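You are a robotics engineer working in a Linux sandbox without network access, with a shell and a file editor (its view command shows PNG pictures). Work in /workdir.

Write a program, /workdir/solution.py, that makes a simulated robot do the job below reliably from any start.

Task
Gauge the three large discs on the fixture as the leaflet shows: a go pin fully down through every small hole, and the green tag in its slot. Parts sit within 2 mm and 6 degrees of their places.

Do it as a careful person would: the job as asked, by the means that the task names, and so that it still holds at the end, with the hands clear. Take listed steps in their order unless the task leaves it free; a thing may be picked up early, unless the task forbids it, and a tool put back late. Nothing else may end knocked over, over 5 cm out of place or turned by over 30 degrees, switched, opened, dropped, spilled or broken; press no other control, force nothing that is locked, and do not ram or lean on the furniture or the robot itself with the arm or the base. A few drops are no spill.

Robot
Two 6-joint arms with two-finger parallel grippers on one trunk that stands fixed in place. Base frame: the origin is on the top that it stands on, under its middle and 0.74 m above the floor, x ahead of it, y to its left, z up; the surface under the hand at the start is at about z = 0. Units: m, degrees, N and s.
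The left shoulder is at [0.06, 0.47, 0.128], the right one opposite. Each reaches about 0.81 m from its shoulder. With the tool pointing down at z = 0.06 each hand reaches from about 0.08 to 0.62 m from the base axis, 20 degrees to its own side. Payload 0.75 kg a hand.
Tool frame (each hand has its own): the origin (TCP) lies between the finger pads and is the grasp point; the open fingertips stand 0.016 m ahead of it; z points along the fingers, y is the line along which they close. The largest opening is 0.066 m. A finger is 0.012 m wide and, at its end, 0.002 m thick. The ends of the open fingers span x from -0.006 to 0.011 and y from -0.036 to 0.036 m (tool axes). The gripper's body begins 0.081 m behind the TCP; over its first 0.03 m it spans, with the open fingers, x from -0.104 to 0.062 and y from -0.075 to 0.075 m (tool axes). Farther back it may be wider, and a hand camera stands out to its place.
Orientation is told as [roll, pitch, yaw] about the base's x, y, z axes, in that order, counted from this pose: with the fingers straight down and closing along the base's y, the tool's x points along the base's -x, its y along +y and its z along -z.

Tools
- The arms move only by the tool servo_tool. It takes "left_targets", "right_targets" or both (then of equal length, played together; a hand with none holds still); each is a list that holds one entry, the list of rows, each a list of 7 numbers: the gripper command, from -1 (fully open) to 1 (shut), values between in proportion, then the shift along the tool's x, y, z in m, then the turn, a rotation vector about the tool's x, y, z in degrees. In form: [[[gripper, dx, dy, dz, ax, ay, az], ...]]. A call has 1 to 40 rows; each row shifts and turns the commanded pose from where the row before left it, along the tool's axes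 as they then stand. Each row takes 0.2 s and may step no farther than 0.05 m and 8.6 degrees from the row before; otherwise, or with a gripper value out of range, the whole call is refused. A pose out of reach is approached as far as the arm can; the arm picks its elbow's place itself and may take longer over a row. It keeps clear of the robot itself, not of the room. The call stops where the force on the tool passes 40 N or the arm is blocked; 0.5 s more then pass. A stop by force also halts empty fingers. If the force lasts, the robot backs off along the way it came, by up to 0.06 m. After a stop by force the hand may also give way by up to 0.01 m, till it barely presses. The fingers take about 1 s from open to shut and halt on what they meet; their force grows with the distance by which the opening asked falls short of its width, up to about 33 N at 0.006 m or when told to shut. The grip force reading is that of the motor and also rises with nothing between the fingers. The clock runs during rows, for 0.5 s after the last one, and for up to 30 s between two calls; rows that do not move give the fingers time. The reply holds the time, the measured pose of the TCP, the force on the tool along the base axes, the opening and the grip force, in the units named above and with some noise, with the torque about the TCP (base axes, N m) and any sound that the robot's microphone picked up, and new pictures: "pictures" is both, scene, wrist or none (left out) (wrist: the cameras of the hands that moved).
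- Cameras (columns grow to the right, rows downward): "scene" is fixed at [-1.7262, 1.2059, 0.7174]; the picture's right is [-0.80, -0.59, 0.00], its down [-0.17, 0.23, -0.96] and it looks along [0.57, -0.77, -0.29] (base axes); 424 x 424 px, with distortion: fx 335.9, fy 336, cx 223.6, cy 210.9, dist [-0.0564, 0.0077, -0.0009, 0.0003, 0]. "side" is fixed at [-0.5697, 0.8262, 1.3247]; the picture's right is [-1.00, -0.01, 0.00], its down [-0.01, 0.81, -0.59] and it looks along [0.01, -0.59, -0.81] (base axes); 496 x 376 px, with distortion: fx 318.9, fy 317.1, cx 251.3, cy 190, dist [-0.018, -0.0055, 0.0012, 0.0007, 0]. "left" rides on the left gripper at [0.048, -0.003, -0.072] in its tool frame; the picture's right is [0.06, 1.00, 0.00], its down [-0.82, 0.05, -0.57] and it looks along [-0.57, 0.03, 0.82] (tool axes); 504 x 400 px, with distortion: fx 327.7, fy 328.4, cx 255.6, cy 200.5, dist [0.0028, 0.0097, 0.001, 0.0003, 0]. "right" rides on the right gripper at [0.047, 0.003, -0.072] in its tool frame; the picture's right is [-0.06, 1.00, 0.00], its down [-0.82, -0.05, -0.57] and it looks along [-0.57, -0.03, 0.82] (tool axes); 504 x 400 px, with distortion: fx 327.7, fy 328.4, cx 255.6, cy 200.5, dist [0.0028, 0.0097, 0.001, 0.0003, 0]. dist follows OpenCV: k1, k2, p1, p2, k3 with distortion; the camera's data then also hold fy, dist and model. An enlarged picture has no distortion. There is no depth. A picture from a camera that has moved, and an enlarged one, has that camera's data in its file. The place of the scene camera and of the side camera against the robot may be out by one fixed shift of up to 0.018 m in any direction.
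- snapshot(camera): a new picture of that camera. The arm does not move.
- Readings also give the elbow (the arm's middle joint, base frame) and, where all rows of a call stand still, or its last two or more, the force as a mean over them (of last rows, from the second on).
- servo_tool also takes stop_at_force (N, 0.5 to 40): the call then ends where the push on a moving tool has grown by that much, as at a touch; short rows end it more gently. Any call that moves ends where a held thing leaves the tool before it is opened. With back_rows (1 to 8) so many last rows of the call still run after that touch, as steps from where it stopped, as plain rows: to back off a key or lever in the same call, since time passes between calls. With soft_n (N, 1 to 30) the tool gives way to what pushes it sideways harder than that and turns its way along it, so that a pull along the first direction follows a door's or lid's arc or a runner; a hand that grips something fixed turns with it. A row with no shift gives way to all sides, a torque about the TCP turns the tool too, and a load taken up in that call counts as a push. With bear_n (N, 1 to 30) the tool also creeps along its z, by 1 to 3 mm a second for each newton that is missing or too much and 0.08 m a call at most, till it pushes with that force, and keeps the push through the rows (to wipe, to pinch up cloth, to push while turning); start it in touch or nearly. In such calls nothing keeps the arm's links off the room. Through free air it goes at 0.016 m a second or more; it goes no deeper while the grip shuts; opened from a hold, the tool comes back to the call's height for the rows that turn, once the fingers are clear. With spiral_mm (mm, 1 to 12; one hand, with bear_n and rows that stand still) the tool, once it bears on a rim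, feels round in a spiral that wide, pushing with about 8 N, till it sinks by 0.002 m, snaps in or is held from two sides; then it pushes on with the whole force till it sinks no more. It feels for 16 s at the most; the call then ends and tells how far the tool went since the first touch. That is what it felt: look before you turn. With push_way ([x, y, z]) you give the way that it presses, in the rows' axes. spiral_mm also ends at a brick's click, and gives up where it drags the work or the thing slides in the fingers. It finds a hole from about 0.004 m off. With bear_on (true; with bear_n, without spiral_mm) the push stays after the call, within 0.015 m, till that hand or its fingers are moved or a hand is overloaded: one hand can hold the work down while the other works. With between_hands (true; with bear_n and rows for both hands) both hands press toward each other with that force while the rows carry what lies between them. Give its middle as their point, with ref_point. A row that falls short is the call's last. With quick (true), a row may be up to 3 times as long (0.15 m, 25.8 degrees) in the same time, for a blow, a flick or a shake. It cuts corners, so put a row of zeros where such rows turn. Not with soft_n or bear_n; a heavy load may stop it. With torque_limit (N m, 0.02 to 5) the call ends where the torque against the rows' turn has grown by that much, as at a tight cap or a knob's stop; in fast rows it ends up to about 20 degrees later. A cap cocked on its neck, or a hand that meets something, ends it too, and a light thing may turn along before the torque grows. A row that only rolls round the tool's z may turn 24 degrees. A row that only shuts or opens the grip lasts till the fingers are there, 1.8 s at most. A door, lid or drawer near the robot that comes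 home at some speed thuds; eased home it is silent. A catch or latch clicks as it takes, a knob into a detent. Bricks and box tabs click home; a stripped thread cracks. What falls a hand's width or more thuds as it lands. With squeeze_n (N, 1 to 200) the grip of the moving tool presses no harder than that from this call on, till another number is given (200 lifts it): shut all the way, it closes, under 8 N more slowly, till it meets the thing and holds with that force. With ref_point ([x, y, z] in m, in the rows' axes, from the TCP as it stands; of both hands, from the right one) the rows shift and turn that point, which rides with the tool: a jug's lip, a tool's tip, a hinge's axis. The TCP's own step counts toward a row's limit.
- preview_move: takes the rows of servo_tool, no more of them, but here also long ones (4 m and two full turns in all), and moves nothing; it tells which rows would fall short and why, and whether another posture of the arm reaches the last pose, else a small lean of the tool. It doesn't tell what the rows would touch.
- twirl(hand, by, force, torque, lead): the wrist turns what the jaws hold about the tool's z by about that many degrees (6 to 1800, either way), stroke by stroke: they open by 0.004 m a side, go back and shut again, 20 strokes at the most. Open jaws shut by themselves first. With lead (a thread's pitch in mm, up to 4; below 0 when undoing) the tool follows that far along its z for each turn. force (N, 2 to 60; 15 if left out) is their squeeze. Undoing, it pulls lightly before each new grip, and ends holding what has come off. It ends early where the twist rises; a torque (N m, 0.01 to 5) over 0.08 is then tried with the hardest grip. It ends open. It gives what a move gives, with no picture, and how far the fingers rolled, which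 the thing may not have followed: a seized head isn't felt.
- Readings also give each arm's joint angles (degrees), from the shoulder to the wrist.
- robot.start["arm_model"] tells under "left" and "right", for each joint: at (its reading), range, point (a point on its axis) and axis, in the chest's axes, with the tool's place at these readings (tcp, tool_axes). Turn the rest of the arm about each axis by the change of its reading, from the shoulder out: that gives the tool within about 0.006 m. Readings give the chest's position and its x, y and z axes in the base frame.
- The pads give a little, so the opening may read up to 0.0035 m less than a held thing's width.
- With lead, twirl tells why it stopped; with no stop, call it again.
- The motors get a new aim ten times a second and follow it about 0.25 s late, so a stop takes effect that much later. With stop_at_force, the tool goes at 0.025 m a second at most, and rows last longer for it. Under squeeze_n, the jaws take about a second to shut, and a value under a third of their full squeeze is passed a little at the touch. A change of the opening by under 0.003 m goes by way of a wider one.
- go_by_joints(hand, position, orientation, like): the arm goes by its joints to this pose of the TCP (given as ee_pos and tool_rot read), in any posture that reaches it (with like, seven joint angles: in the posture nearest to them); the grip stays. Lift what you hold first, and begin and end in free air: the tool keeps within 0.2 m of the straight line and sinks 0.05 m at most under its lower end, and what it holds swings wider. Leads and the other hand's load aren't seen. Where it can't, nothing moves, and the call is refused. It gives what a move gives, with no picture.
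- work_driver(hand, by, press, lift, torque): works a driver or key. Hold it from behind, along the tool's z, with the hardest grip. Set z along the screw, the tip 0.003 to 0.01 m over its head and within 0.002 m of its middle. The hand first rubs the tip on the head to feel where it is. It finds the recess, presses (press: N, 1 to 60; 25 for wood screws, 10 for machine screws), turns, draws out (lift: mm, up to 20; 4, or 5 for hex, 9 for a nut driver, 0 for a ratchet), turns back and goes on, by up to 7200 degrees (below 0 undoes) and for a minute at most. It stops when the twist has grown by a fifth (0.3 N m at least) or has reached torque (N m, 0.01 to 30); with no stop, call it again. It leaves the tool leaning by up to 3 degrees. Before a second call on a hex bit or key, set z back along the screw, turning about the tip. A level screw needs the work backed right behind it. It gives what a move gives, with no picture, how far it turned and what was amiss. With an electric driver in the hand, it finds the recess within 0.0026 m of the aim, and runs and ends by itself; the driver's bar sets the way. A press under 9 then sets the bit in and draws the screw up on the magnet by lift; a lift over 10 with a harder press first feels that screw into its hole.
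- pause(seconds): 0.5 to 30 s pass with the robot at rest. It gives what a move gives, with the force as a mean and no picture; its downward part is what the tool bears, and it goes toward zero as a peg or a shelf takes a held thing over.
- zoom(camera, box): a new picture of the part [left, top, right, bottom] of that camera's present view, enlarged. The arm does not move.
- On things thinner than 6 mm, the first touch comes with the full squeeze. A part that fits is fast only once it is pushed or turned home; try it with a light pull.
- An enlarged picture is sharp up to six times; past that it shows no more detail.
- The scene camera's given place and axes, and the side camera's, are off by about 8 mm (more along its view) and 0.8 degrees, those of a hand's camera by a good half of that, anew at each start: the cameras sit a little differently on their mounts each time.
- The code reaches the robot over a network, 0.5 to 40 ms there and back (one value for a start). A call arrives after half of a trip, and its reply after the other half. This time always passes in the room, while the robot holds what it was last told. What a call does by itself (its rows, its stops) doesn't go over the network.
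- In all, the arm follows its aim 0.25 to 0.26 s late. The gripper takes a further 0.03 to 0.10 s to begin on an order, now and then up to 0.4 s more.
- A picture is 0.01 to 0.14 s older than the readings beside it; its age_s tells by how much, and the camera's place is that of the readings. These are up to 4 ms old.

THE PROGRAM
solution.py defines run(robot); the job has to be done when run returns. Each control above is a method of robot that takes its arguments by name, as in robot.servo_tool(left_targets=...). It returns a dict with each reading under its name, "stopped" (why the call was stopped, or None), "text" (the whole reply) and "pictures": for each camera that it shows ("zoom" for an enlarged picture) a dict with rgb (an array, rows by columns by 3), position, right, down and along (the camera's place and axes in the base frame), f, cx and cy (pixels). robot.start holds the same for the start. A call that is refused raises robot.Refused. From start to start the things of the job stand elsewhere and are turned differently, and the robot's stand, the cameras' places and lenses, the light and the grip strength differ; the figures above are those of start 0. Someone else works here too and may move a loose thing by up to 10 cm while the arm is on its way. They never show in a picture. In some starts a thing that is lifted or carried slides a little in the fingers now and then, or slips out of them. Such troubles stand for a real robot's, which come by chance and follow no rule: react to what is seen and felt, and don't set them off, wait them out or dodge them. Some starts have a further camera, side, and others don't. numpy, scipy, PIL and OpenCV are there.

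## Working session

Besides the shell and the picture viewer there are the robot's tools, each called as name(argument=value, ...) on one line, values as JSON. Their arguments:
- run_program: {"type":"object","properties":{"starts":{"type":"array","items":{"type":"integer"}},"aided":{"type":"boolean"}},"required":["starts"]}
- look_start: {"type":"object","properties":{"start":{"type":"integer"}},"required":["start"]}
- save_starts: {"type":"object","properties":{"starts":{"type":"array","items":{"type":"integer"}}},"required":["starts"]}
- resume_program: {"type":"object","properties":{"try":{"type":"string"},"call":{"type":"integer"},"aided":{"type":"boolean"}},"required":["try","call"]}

Start 0 reads:
time: 0.0
left_ee_pos: [0.2873, 0.0173, 0.2149]
left_tool_rot: [0.9, 0.5, -0.3]
left_force: [-0.3, -0.5, 0.5]
left_ft_torque: [0.05, 0.0, -0.04]
left_gripper_width: 0.066
left_gripper_force: 0.1
left_joint angles: [63.3, 34.6, 0.0, 41.2, 0.1, 105.3, 63.0]
left_elbow: [0.1579, 0.274, 0.341]
right_ee_pos: [0.35, -0.4418, 0.3049]
right_tool_rot: [-0.2, 0.7, 0.0]
right_force: [-0.1, 0.8, -0.5]
right_ft_torque: [-0.04, -0.03, -0.01]
right_gripper_width: 0.066
right_gripper_force: 0.0
right_joint angles: [5.6, -10.8, 0.0, 87.1, -0.1, 104.4, 5.5]
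right_elbow: [0.0631, -0.4701, 0.4339]
chest position: [0.0001, 0.0, 0.1283]
chest axes: [[1.0, 0.0004, 0.0], [-0.0004, 1.0, 0.0], [0.0, 0.0, 1.0]]
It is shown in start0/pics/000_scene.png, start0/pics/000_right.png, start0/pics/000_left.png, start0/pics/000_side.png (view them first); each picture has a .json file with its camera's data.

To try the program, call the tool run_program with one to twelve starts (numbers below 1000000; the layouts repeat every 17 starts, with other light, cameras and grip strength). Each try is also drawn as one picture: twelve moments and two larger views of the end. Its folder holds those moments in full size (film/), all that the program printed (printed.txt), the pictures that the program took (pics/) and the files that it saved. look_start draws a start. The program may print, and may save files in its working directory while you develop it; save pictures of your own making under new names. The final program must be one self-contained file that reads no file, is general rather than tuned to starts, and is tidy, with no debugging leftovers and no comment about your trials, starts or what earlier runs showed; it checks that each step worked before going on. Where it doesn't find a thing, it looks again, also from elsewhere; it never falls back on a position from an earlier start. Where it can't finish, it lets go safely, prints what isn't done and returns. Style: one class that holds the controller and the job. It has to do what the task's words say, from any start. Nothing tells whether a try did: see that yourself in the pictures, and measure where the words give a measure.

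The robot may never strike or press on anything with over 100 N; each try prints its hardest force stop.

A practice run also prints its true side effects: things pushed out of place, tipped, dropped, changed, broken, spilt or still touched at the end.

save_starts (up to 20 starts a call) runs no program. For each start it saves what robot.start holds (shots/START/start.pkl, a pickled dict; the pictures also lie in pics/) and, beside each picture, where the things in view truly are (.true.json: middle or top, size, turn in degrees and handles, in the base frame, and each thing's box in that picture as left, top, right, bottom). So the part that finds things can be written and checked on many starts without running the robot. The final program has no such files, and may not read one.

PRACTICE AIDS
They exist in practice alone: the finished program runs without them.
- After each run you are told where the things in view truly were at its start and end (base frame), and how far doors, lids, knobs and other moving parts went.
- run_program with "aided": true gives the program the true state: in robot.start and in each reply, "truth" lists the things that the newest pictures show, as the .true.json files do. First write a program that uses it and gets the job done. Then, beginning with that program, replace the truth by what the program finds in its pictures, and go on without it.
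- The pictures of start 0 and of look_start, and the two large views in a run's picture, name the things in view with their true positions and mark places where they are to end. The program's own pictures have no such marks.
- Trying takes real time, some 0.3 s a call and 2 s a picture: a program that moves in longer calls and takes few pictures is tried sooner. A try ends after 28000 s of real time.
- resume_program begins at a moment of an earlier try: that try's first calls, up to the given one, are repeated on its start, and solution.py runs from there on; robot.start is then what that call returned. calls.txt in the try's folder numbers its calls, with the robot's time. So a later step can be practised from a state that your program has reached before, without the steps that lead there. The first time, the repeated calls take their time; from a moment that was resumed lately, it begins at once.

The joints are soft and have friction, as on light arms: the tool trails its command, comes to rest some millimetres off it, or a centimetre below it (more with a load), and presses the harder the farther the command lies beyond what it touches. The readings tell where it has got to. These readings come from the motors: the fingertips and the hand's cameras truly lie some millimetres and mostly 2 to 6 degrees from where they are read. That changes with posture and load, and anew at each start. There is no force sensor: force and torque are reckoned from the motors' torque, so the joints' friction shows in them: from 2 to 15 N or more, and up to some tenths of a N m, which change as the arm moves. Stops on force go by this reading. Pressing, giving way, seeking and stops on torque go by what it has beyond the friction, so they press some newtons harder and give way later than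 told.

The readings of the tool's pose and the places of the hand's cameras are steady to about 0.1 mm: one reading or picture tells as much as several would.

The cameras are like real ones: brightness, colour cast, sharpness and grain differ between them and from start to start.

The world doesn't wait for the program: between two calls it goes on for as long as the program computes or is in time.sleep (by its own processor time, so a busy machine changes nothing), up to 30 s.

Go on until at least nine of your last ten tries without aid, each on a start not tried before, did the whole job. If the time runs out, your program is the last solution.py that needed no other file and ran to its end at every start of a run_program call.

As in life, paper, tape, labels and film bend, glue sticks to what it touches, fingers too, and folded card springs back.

```bash
cd /workdir; ls -laR . | head -50; cat start0/pics/*.json; nproc; python3 -c "import cv2, scipy, numpy; print(cv2.__version__, scipy.__version__, numpy.__version__)"
```

```text
.:
total 16
drwxr-xr-x  4 agent agent 4096 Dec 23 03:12 .
drwxr-xr-x 22 root  root  4096 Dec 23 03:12 ..
drwxr-xr-x  2 agent agent 4096 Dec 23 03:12 pics
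drwxr-xr-x  3 agent agent 4096 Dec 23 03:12 start0

./pics:
total 8
drwxr-xr-x 2 agent agent 4096 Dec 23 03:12 .
drwxr-xr-x 4 agent agent 4096 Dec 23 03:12 ..

./start0:
total 12
drwxr-xr-x 3 agent agent 4096 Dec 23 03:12 .
drwxr-xr-x 4 agent agent 4096 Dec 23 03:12 ..
drwxr-xr-x 2 agent agent 4096 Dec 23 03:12 pics

./start0/pics:
total 1080
drwxr-xr-x 2 agent agent   4096 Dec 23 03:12 .
drwxr-xr-x 3 agent agent   4096 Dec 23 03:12 ..
-rw-r--r-- 1 agent agent    269 Jan  1  1970 000_left.json
-rw-r--r-- 1 agent agent 288330 Jan  1  1970 000_left.png
-rw-r--r-- 1 agent agent    275 Jan  1  1970 000_right.json
-rw-r--r-- 1 agent agent 272377 Jan  1  1970 000_right.png
-rw-r--r-- 1 agent agent    278 Jan  1  1970 000_scene.json
-rw-r--r-- 1 agent agent 251213 Jan  1  1970 000_scene.png
-rw-r--r-- 1 agent agent    275 Jan  1  1970 000_side.json
-rw-r--r-- 1 agent agent 261183 Jan  1  1970 000_side.png
{"position": [0.2411, 0.0136, 0.2869], "right": [-0.0537, 0.9984, 0.016], "down": [0.822, 0.035, 0.5685], "along": [0.567, 0.0437, -0.8226], "f": 327.7, "cx": 255.6, "cy": 200.5, "fy": 328.4, "dist": [0.0028, 0.0097, 0.001, 0.0003, 0], "model": "radial", "age_s": 0.09}{"position": [0.3033, -0.4394, 0.3776], "right": [0.06, 0.9982, -0.0041], "down": [0.8238, -0.0471, 0.5649], "along": [0.5637, -0.0373, -0.8252], "f": 327.7, "cx": 255.6, "cy": 200.5, "fy": 328.4, "dist": [0.0028, 0.0097, 0.001, 0.0003, 0], "model": "radial", "age_s": 0.102}{"position": [-1.7262, 1.2059, 0.7174], "right": [-0.8044, -0.594, 0.0], "down": [-0.1722, 0.2332, -0.9571], "along": [0.5685, -0.7699, -0.2899], "f": 335.9, "cx": 223.6, "cy": 210.9, "fy": 336.0, "dist": [-0.0564, 0.0077, -0.0009, 0.0003, 0], "model": "radial", "age_s": 0.094}{"position": [-0.5697, 0.8262, 1.3247], "right": [-1.0, -0.0088, 0.0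], "down": [-0.0071, 0.8083, -0.5888], "along": [0.0052, -0.5888, -0.8083], "f": 318.9, "cx": 251.3, "cy": 190.0, "fy": 317.1, "dist": [-0.018, -0.0055, 0.0012, 0.0007, 0], "model": "radial", "age_s": 0.116}2
4.12.0 1.16.1 2.3.5
```

View /workdir/start0/pics/000_scene.png

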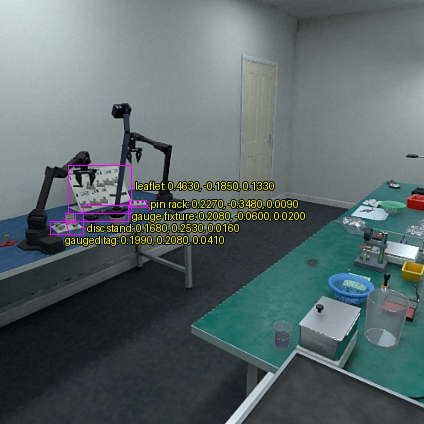

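View /workdir/start0/pics/000_right.png

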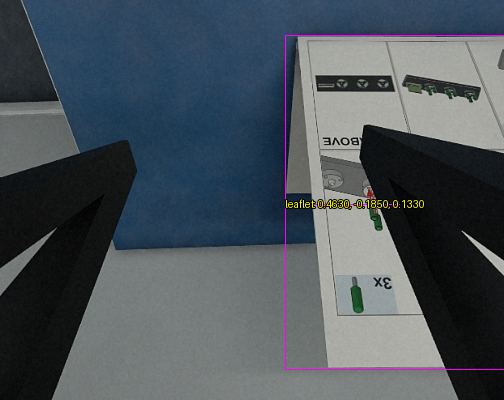

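View /workdir/start0/pics/000_left.png

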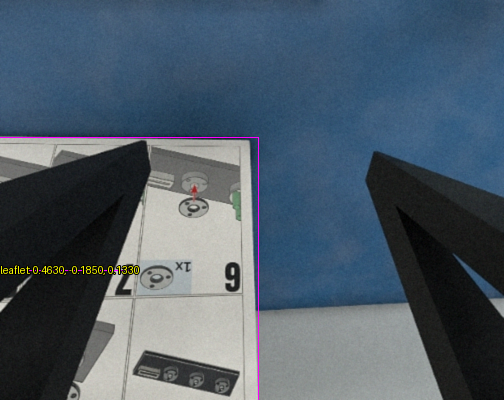

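View /workdir/start0/pics/000_side.png

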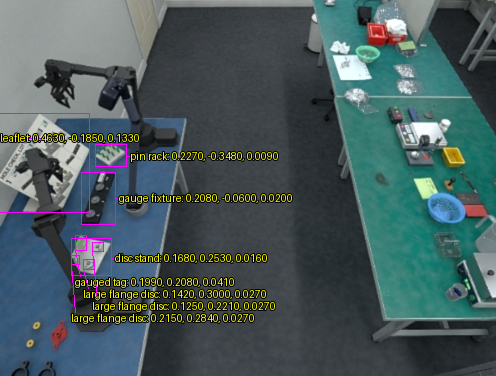

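save_starts(starts=[0,1,2,3,4,5,6,7,8,9,10,11,12,13,14,15,16])

```text
shots/0: start.pkl, pics/000_scene.true.json, pics/000_right.true.json, pics/000_left.true.json, pics/000_side.true.json
shots/1: start.pkl, pics/000_scene.true.json, pics/000_right.true.json, pics/000_left.true.json, pics/000_side.true.json
shots/2: start.pkl, pics/000_scene.true.json, pics/000_right.true.json, pics/000_left.true.json, pics/000_side.true.json
shots/3: start.pkl, pics/000_scene.true.json, pics/000_right.true.json, pics/000_left.true.json, pics/000_side.true.json
shots/4: start.pkl, pics/000_scene.true.json, pics/000_right.true.json, pics/000_left.true.json, pics/000_side.true.json
shots/5: start.pkl, pics/000_scene.true.json, pics/000_right.true.json, pics/000_left.true.json, pics/000_side.true.json
shots/6: start.pkl, pics/000_scene.true.json, pics/000_right.true.json, pics/000_left.true.json, pics/000_side.true.json
shots/7: start.pkl, pics/000_scene.true.json, pics/000_right.true.json, pics/000_left.true.json, pics/000_side.true.json
shots/8: start.pkl, pics/000_scene.true.json, pics/000_right.true.json, pics/000_left.true.json, pics/000_side.true.json
shots/9: start.pkl, pics/000_scene.true.json, pics/000_right.true.json, pics/000_left.true.json, pics/000_side.true.json
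shots/10: start.pkl, pics/000_scene.true.json, pics/000_right.true.json, pics/000_left.true.json, pics/000_side.true.json
shots/11: start.pkl, pics/000_scene.true.json, pics/000_right.true.json, pics/000_left.true.json, pics/000_side.true.json
shots/12: start.pkl, pics/000_scene.true.json, pics/000_right.true.json, pics/000_left.true.json, pics/000_side.true.json
shots/13: start.pkl, pics/000_scene.true.json, pics/000_right.true.json, pics/000_left.true.json, pics/000_side.true.json
shots/14: start.pkl, pics/000_scene.true.json, pics/000_right.true.json, pics/000_left.true.json, pics/000_side.true.json
shots/15: start.pkl, pics/000_scene.true.json, pics/000_right.true.json, pics/000_left.true.json, pics/000_side.true.json
shots/16: start.pkl, pics/000_scene.true.json, pics/000_right.true.json, pics/000_left.true.json, pics/000_side.true.json
```

```bash
cd /workdir; ls shots/0 shots/0/pics; for f in shots/0/pics/*.true.json; do echo $f; cat $f; echo; done; python3 -c "
import pickle
d=pickle.load(open('shots/0/start.pkl','rb'))
for k,v in d.items():
    if k=='pictures':
        for c,p in v.items(): print(c,{a:(b if a!='rgb' else b.shape) for a,b in p.items()})
    else: print(k,v)
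"
```

```text
shots/0:
pics
start.pkl

shots/0/pics:
000_left.json
000_left.png
000_left.true.json
000_right.json
000_right.png
000_right.true.json
000_scene.json
000_scene.png
000_scene.true.json
000_side.json
000_side.png
000_side.true.json
shots/0/pics/000_left.true.json
{"time_s": 0.0, "things": [{"name": "gauged tag", "centre": [0.199, 0.208, 0.041], "size": [0.05, 0.002, 0.056], "yaw": -102.0, "tilt": 0, "foot_top_z": [0.013, 0.069]}, {"name": "large flange disc", "centre": [0.142, 0.3, 0.027], "size": [0.044, 0.044, 0.005], "yaw": -50.0, "tilt": 0, "foot_top_z": [0.024, 0.029]}, {"name": "large flange disc", "centre": [0.125, 0.221, 0.027], "size": [0.044, 0.044, 0.005], "yaw": 13.0, "tilt": 0, "foot_top_z": [0.024, 0.029]}, {"name": "large flange disc", "centre": [0.215, 0.284, 0.027], "size": [0.044, 0.044, 0.005], "yaw": -94.0, "tilt": 0, "foot_top_z": [0.024, 0.029]}, {"name": "gauge fixture", "centre": [0.208, -0.06, 0.02], "size": [0.3, 0.084, 0.04], "yaw": -90.0, "tilt": 0, "foot_top_z": [0.0, 0.04]}, {"name": "leaflet", "centre": [0.463, -0.185, 0.133], "size": [0.42, 0.193, 0.265], "yaw": -92.0, "tilt": 0, "foot_top_z": [0.0, 0.265], "box": [-2, 137, 258, 404]}, {"name": "pin rack", "centre": [0.227, -0.348, 0.009], "size": [0.115, 0.115, 0.017], "yaw": -124.0, "tilt": 0, "foot_top_z": [0.0, 0.017]}, {"name": "disc stand", "centre": [0.168, 0.253, 0.016], "size": [0.15, 0.145, 0.031], "yaw": -102.0, "tilt": 0, "foot_top_z": [0.0, 0.031]}]}
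shots/0/pics/000_right.true.json
{"time_s": 0.0, "things": [{"name": "gauged tag", "centre": [0.199, 0.208, 0.041], "size": [0.05, 0.002, 0.056], "yaw": -102.0, "tilt": 0, "foot_top_z": [0.013, 0.069]}, {"name": "large flange disc", "centre": [0.142, 0.3, 0.027], "size": [0.044, 0.044, 0.005], "yaw": -50.0, "tilt": 0, "foot_top_z": [0.024, 0.029]}, {"name": "large flange disc", "centre": [0.125, 0.221, 0.027], "size": [0.044, 0.044, 0.005], "yaw": 13.0, "tilt": 0, "foot_top_z": [0.024, 0.029]}, {"name": "large flange disc", "centre": [0.215, 0.284, 0.027], "size": [0.044, 0.044, 0.005], "yaw": -94.0, "tilt": 0, "foot_top_z": [0.024, 0.029]}, {"name": "gauge fixture", "centre": [0.208, -0.06, 0.02], "size": [0.3, 0.084, 0.04], "yaw": -90.0, "tilt": 0, "foot_top_z": [0.0, 0.04]}, {"name": "leaflet", "centre": [0.463, -0.185, 0.133], "size": [0.42, 0.193, 0.265], "yaw": -92.0, "tilt": 0, "foot_top_z": [0.0, 0.265], "box": [285, 35, 513, 369]}, {"name": "pin rack", "centre": [0.227, -0.348, 0.009], "size": [0.115, 0.115, 0.017], "yaw": -124.0, "tilt": 0, "foot_top_z": [0.0, 0.017]}, {"name": "disc stand", "centre": [0.168, 0.253, 0.016], "size": [0.15, 0.145, 0.031], "yaw": -102.0, "tilt": 0, "foot_top_z": [0.0, 0.031]}]}
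shots/0/pics/000_scene.true.json
{"time_s": 0.0, "things": [{"name": "gauged tag", "centre": [0.199, 0.208, 0.041], "size": [0.05, 0.002, 0.056], "yaw": -102.0, "tilt": 0, "foot_top_z": [0.013, 0.069], "box": [65, 213, 75, 222]}, {"name": "large flange disc", "centre": [0.142, 0.3, 0.027], "size": [0.044, 0.044, 0.005], "yaw": -50.0, "tilt": 0, "foot_top_z": [0.024, 0.029]}, {"name": "large flange disc", "centre": [0.125, 0.221, 0.027], "size": [0.044, 0.044, 0.005], "yaw": 13.0, "tilt": 0, "foot_top_z": [0.024, 0.029]}, {"name": "large flange disc", "centre": [0.215, 0.284, 0.027], "size": [0.044, 0.044, 0.005], "yaw": -94.0, "tilt": 0, "foot_top_z": [0.024, 0.029]}, {"name": "gauge fixture", "centre": [0.208, -0.06, 0.02], "size": [0.3, 0.084, 0.04], "yaw": -90.0, "tilt": 0, "foot_top_z": [0.0, 0.04], "box": [83, 205, 128, 221]}, {"name": "leaflet", "centre": [0.463, -0.185, 0.133], "size": [0.42, 0.193, 0.265], "yaw": -92.0, "tilt": 0, "foot_top_z": [0.0, 0.265], "box": [68, 165, 131, 213]}, {"name": "pin rack", "centre": [0.227, -0.348, 0.009], "size": [0.115, 0.115, 0.017], "yaw": -124.0, "tilt": 0, "foot_top_z": [0.0, 0.017], "box": [129, 200, 146, 207]}, {"name": "disc stand", "centre": [0.168, 0.253, 0.016], "size": [0.15, 0.145, 0.031], "yaw": -102.0, "tilt": 0, "foot_top_z": [0.0, 0.031], "box": [50, 221, 83, 234]}]}
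shots/0/pics/000_side.true.json
{"time_s": 0.0, "things": [{"name": "gauged tag", "centre": [0.199, 0.208, 0.041], "size": [0.05, 0.002, 0.056], "yaw": -102.0, "tilt": 0, "foot_top_z": [0.013, 0.069], "box": [75, 235, 86, 250]}, {"name": "large flange disc", "centre": [0.142, 0.3, 0.027], "size": [0.044, 0.044, 0.005], "yaw": -50.0, "tilt": 0, "foot_top_z": [0.024, 0.029], "box": [83, 259, 94, 269]}, {"name": "large flange disc", "centre": [0.125, 0.221, 0.027], "size": [0.044, 0.044, 0.005], "yaw": 13.0, "tilt": 0, "foot_top_z": [0.024, 0.029], "box": [92, 242, 103, 251]}, {"name": "large flange disc", "centre": [0.215, 0.284, 0.027], "size": [0.044, 0.044, 0.005], "yaw": -94.0, "tilt": 0, "foot_top_z": [0.024, 0.029], "box": [71, 255, 79, 264]}, {"name": "gauge fixture", "centre": [0.208, -0.06, 0.02], "size": [0.3, 0.084, 0.04], "yaw": -90.0, "tilt": 0, "foot_top_z": [0.0, 0.04], "box": [81, 172, 115, 224]}, {"name": "leaflet", "centre": [0.463, -0.185, 0.133], "size": [0.42, 0.193, 0.265], "yaw": -92.0, "tilt": 0, "foot_top_z": [0.0, 0.265], "box": [-3, 113, 89, 212]}, {"name": "pin rack", "centre": [0.227, -0.348, 0.009], "size": [0.115, 0.115, 0.017], "yaw": -124.0, "tilt": 0, "foot_top_z": [0.0, 0.017], "box": [95, 144, 126, 166]}, {"name": "disc stand", "centre": [0.168, 0.253, 0.016], "size": [0.15, 0.145, 0.031], "yaw": -102.0, "tilt": 0, "foot_top_z": [0.0, 0.031], "box": [71, 238, 111, 275]}]}
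stopped None
text time: 0.0
left_ee_pos: [0.2873, 0.0173, 0.2149]
left_tool_rot: [0.9, 0.5, -0.3]
left_force: [-0.3, -0.5, 0.5]
left_ft_torque: [0.05, 0.0, -0.04]
left_gripper_width: 0.066
left_gripper_force: 0.1
left_joint angles: [63.3, 34.6, 0.0, 41.2, 0.1, 105.3, 63.0]
left_elbow: [0.1579, 0.274, 0.341]
right_ee_pos: [0.35, -0.4418, 0.3049]
right_tool_rot: [-0.2, 0.7, 0.0]
right_force: [-0.1, 0.8, -0.5]
right_ft_torque: [-0.04, -0.03, -0.01]
right_gripper_width: 0.066
right_gripper_force: 0.0
right_joint angles: [5.6, -10.8, 0.0, 87.1, -0.1, 104.4, 5.5]
right_elbow: [0.0631, -0.4701, 0.4339]
chest position: [0.0001, 0.0, 0.1283]
chest axes: [[1.0, 0.0004, 0.0], [-0.0004, 1.0, 0.0], [0.0, 0.0, 1.0]]
time 0.0
left_ee_pos [0.2873, 0.0173, 0.2149]
left_tool_rot [0.9, 0.5, -0.3]
left_force [-0.3, -0.5, 0.5]
left_ft_torque [0.05, 0.0, -0.04]
left_gripper_width 0.066
left_gripper_force 0.1
left_joint angles [63.3, 34.6, 0.0, 41.2, 0.1, 105.3, 63.0]
left_elbow [0.1579, 0.274, 0.341]
right_ee_pos [0.35, -0.4418, 0.3049]
right_tool_rot [-0.2, 0.7, 0.0]
right_force [-0.1, 0.8, -0.5]
right_ft_torque [-0.04, -0.03, -0.01]
right_gripper_width 0.066
right_gripper_force 0.0
right_joint angles [5.6, -10.8, 0.0, 87.1, -0.1, 104.4, 5.5]
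right_elbow [0.0631, -0.4701, 0.4339]
chest position [0.0001, 0.0, 0.1283]
chest axes [[1.0, 0.0004, 0.0], [-0.0004, 1.0, 0.0], [0.0, 0.0, 1.0]]
scene {'position': array([-1.7262,  1.2059,  0.7174]), 'right': array([-0.8044, -0.594 ,  0.    ]), 'down': array([-0.1722,  0.2332, -0.9571]), 'along': array([ 0.5685, -0.7699, -0.2899]), 'f': 335.9, 'cx': 223.6, 'cy': 210.9, 'fy': 336.0, 'dist': array([-0.0564,  0.0077, -0.0009,  0.0003,  0.    ]), 'model': 'radial', 'age_s': 0.094, 'rgb': (424, 424, 3)}
right {'position': array([ 0.3033, -0.4394,  0.3776]), 'right': array([ 0.06  ,  0.9982, -0.0041]), 'down': array([ 0.8238, -0.0471,  0.5649]), 'along': array([ 0.5637, -0.0373, -0.8252]), 'f': 327.7, 'cx': 255.6, 'cy': 200.5, 'fy': 328.4, 'dist': array([0.0028, 0.0097, 0.001 , 0.0003, 0.    ]), 'model': 'radial', 'age_s': 0.102, 'rgb': (400, 504, 3)}
left {'position': array([0.2411, 0.0136, 0.2869]), 'right': array([-0.0537,  0.9984,  0.016 ]), 'down': array([0.822 , 0.035 , 0.5685]), 'along': array([ 0.567 ,  0.0437, -0.8226]), 'f': 327.7, 'cx': 255.6, 'cy': 200.5, 'fy': 328.4, 'dist': array([0.0028, 0.0097, 0.001 , 0.0003, 0.    ]), 'model': 'radial', 'age_s': 0.09, 'rgb': (400, 504, 3)}
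side {'position': array([-0.5697,  0.8262,  1.3247]), 'right': array([-1.    , -0.0088,  0.    ]), 'down': array([-0.0071,  0.8083, -0.5888]), 'along': array([ 0.0052, -0.5888, -0.8083]), 'f': 318.9, 'cx': 251.3, 'cy': 190.0, 'fy': 317.1, 'dist': array([-0.018 , -0.0055,  0.0012,  0.0007,  0.    ]), 'model': 'radial', 'age_s': 0.116, 'rgb': (376, 496, 3)}
arm_model {'left': {'at': [63.32, 34.64, 0.0, 41.16, 0.08, 105.28, 62.95], 'range': [[-175.0, 175.0], [-104.0, 70.0], [0.0, 0.0], [2.0, 178.0], [-175.0, 175.0], [-105.0, 126.0], [-175.0, 175.0]], 'point': [[0.06, 0.47, -0.048], [0.06, 0.47, 0.0], [0.06, 0.47, 0.0], [0.1586, 0.2738, 0.213], [0.2456, 0.1006, 0.262], [0.2891, 0.014, 0.2866], [0.2881, 0.0157, 0.1818]], 'axis': [[0.0, 0.0, -1.0], [0.8936, 0.449, 0.0], [0.0, 0.0, 0.0], [0.8936, 0.449, 0.0], [-0.4352, 0.8663, -0.2452], [0.8937, 0.4487, -0.0013], [0.0096, -0.0163, 0.9998]], 'slides': [False, False, False, False, False, False, False], 'tcp': [0.2873, 0.0172, 0.0869], 'tool_axes': [[-0.9999, 0.0059, 0.0089], [0.0061, 0.9999, 0.0162], [-0.0089, 0.0163, -0.9998]]}, 'right': {'at': [5.56, -10.78, 0.0, 87.12, -0.09, 104.43, 5.5], 'range': [[-175.0, 175.0], [-104.0, 70.0], [0.0, 0.0], [2.0, 178.0], [-175.0, 175.0], [-105.0, 126.0], [-175.0, 175.0]], 'point': [[0.06, -0.47, -0.048], [0.06, -0.47, 0.0], [0.06, -0.47, 0.0], [0.0624, -0.4698, 0.3059], [0.2558, -0.4509, 0.3531], [0.3525, -0.4415, 0.3767], [0.3511, -0.4418, 0.272]], 'axis': [[0.0, 0.0, 1.0], [-0.097, 0.9953, 0.0], [0.0, 0.0, 0.0], [-0.097, 0.9953, 0.0], [0.9671, 0.0942, 0.2362], [-0.0966, 0.9953, -0.0016], [-0.0131, -0.0029, -0.9999]], 'slides': [False, False, False, False, False, False, False], 'tcp': [0.35, -0.4421, 0.177], 'tool_axes': [[-0.9999, 0.0001, 0.0123], [0.0001, 1.0, -0.0029], [-0.0123, -0.0029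, -0.9999]]}}
```

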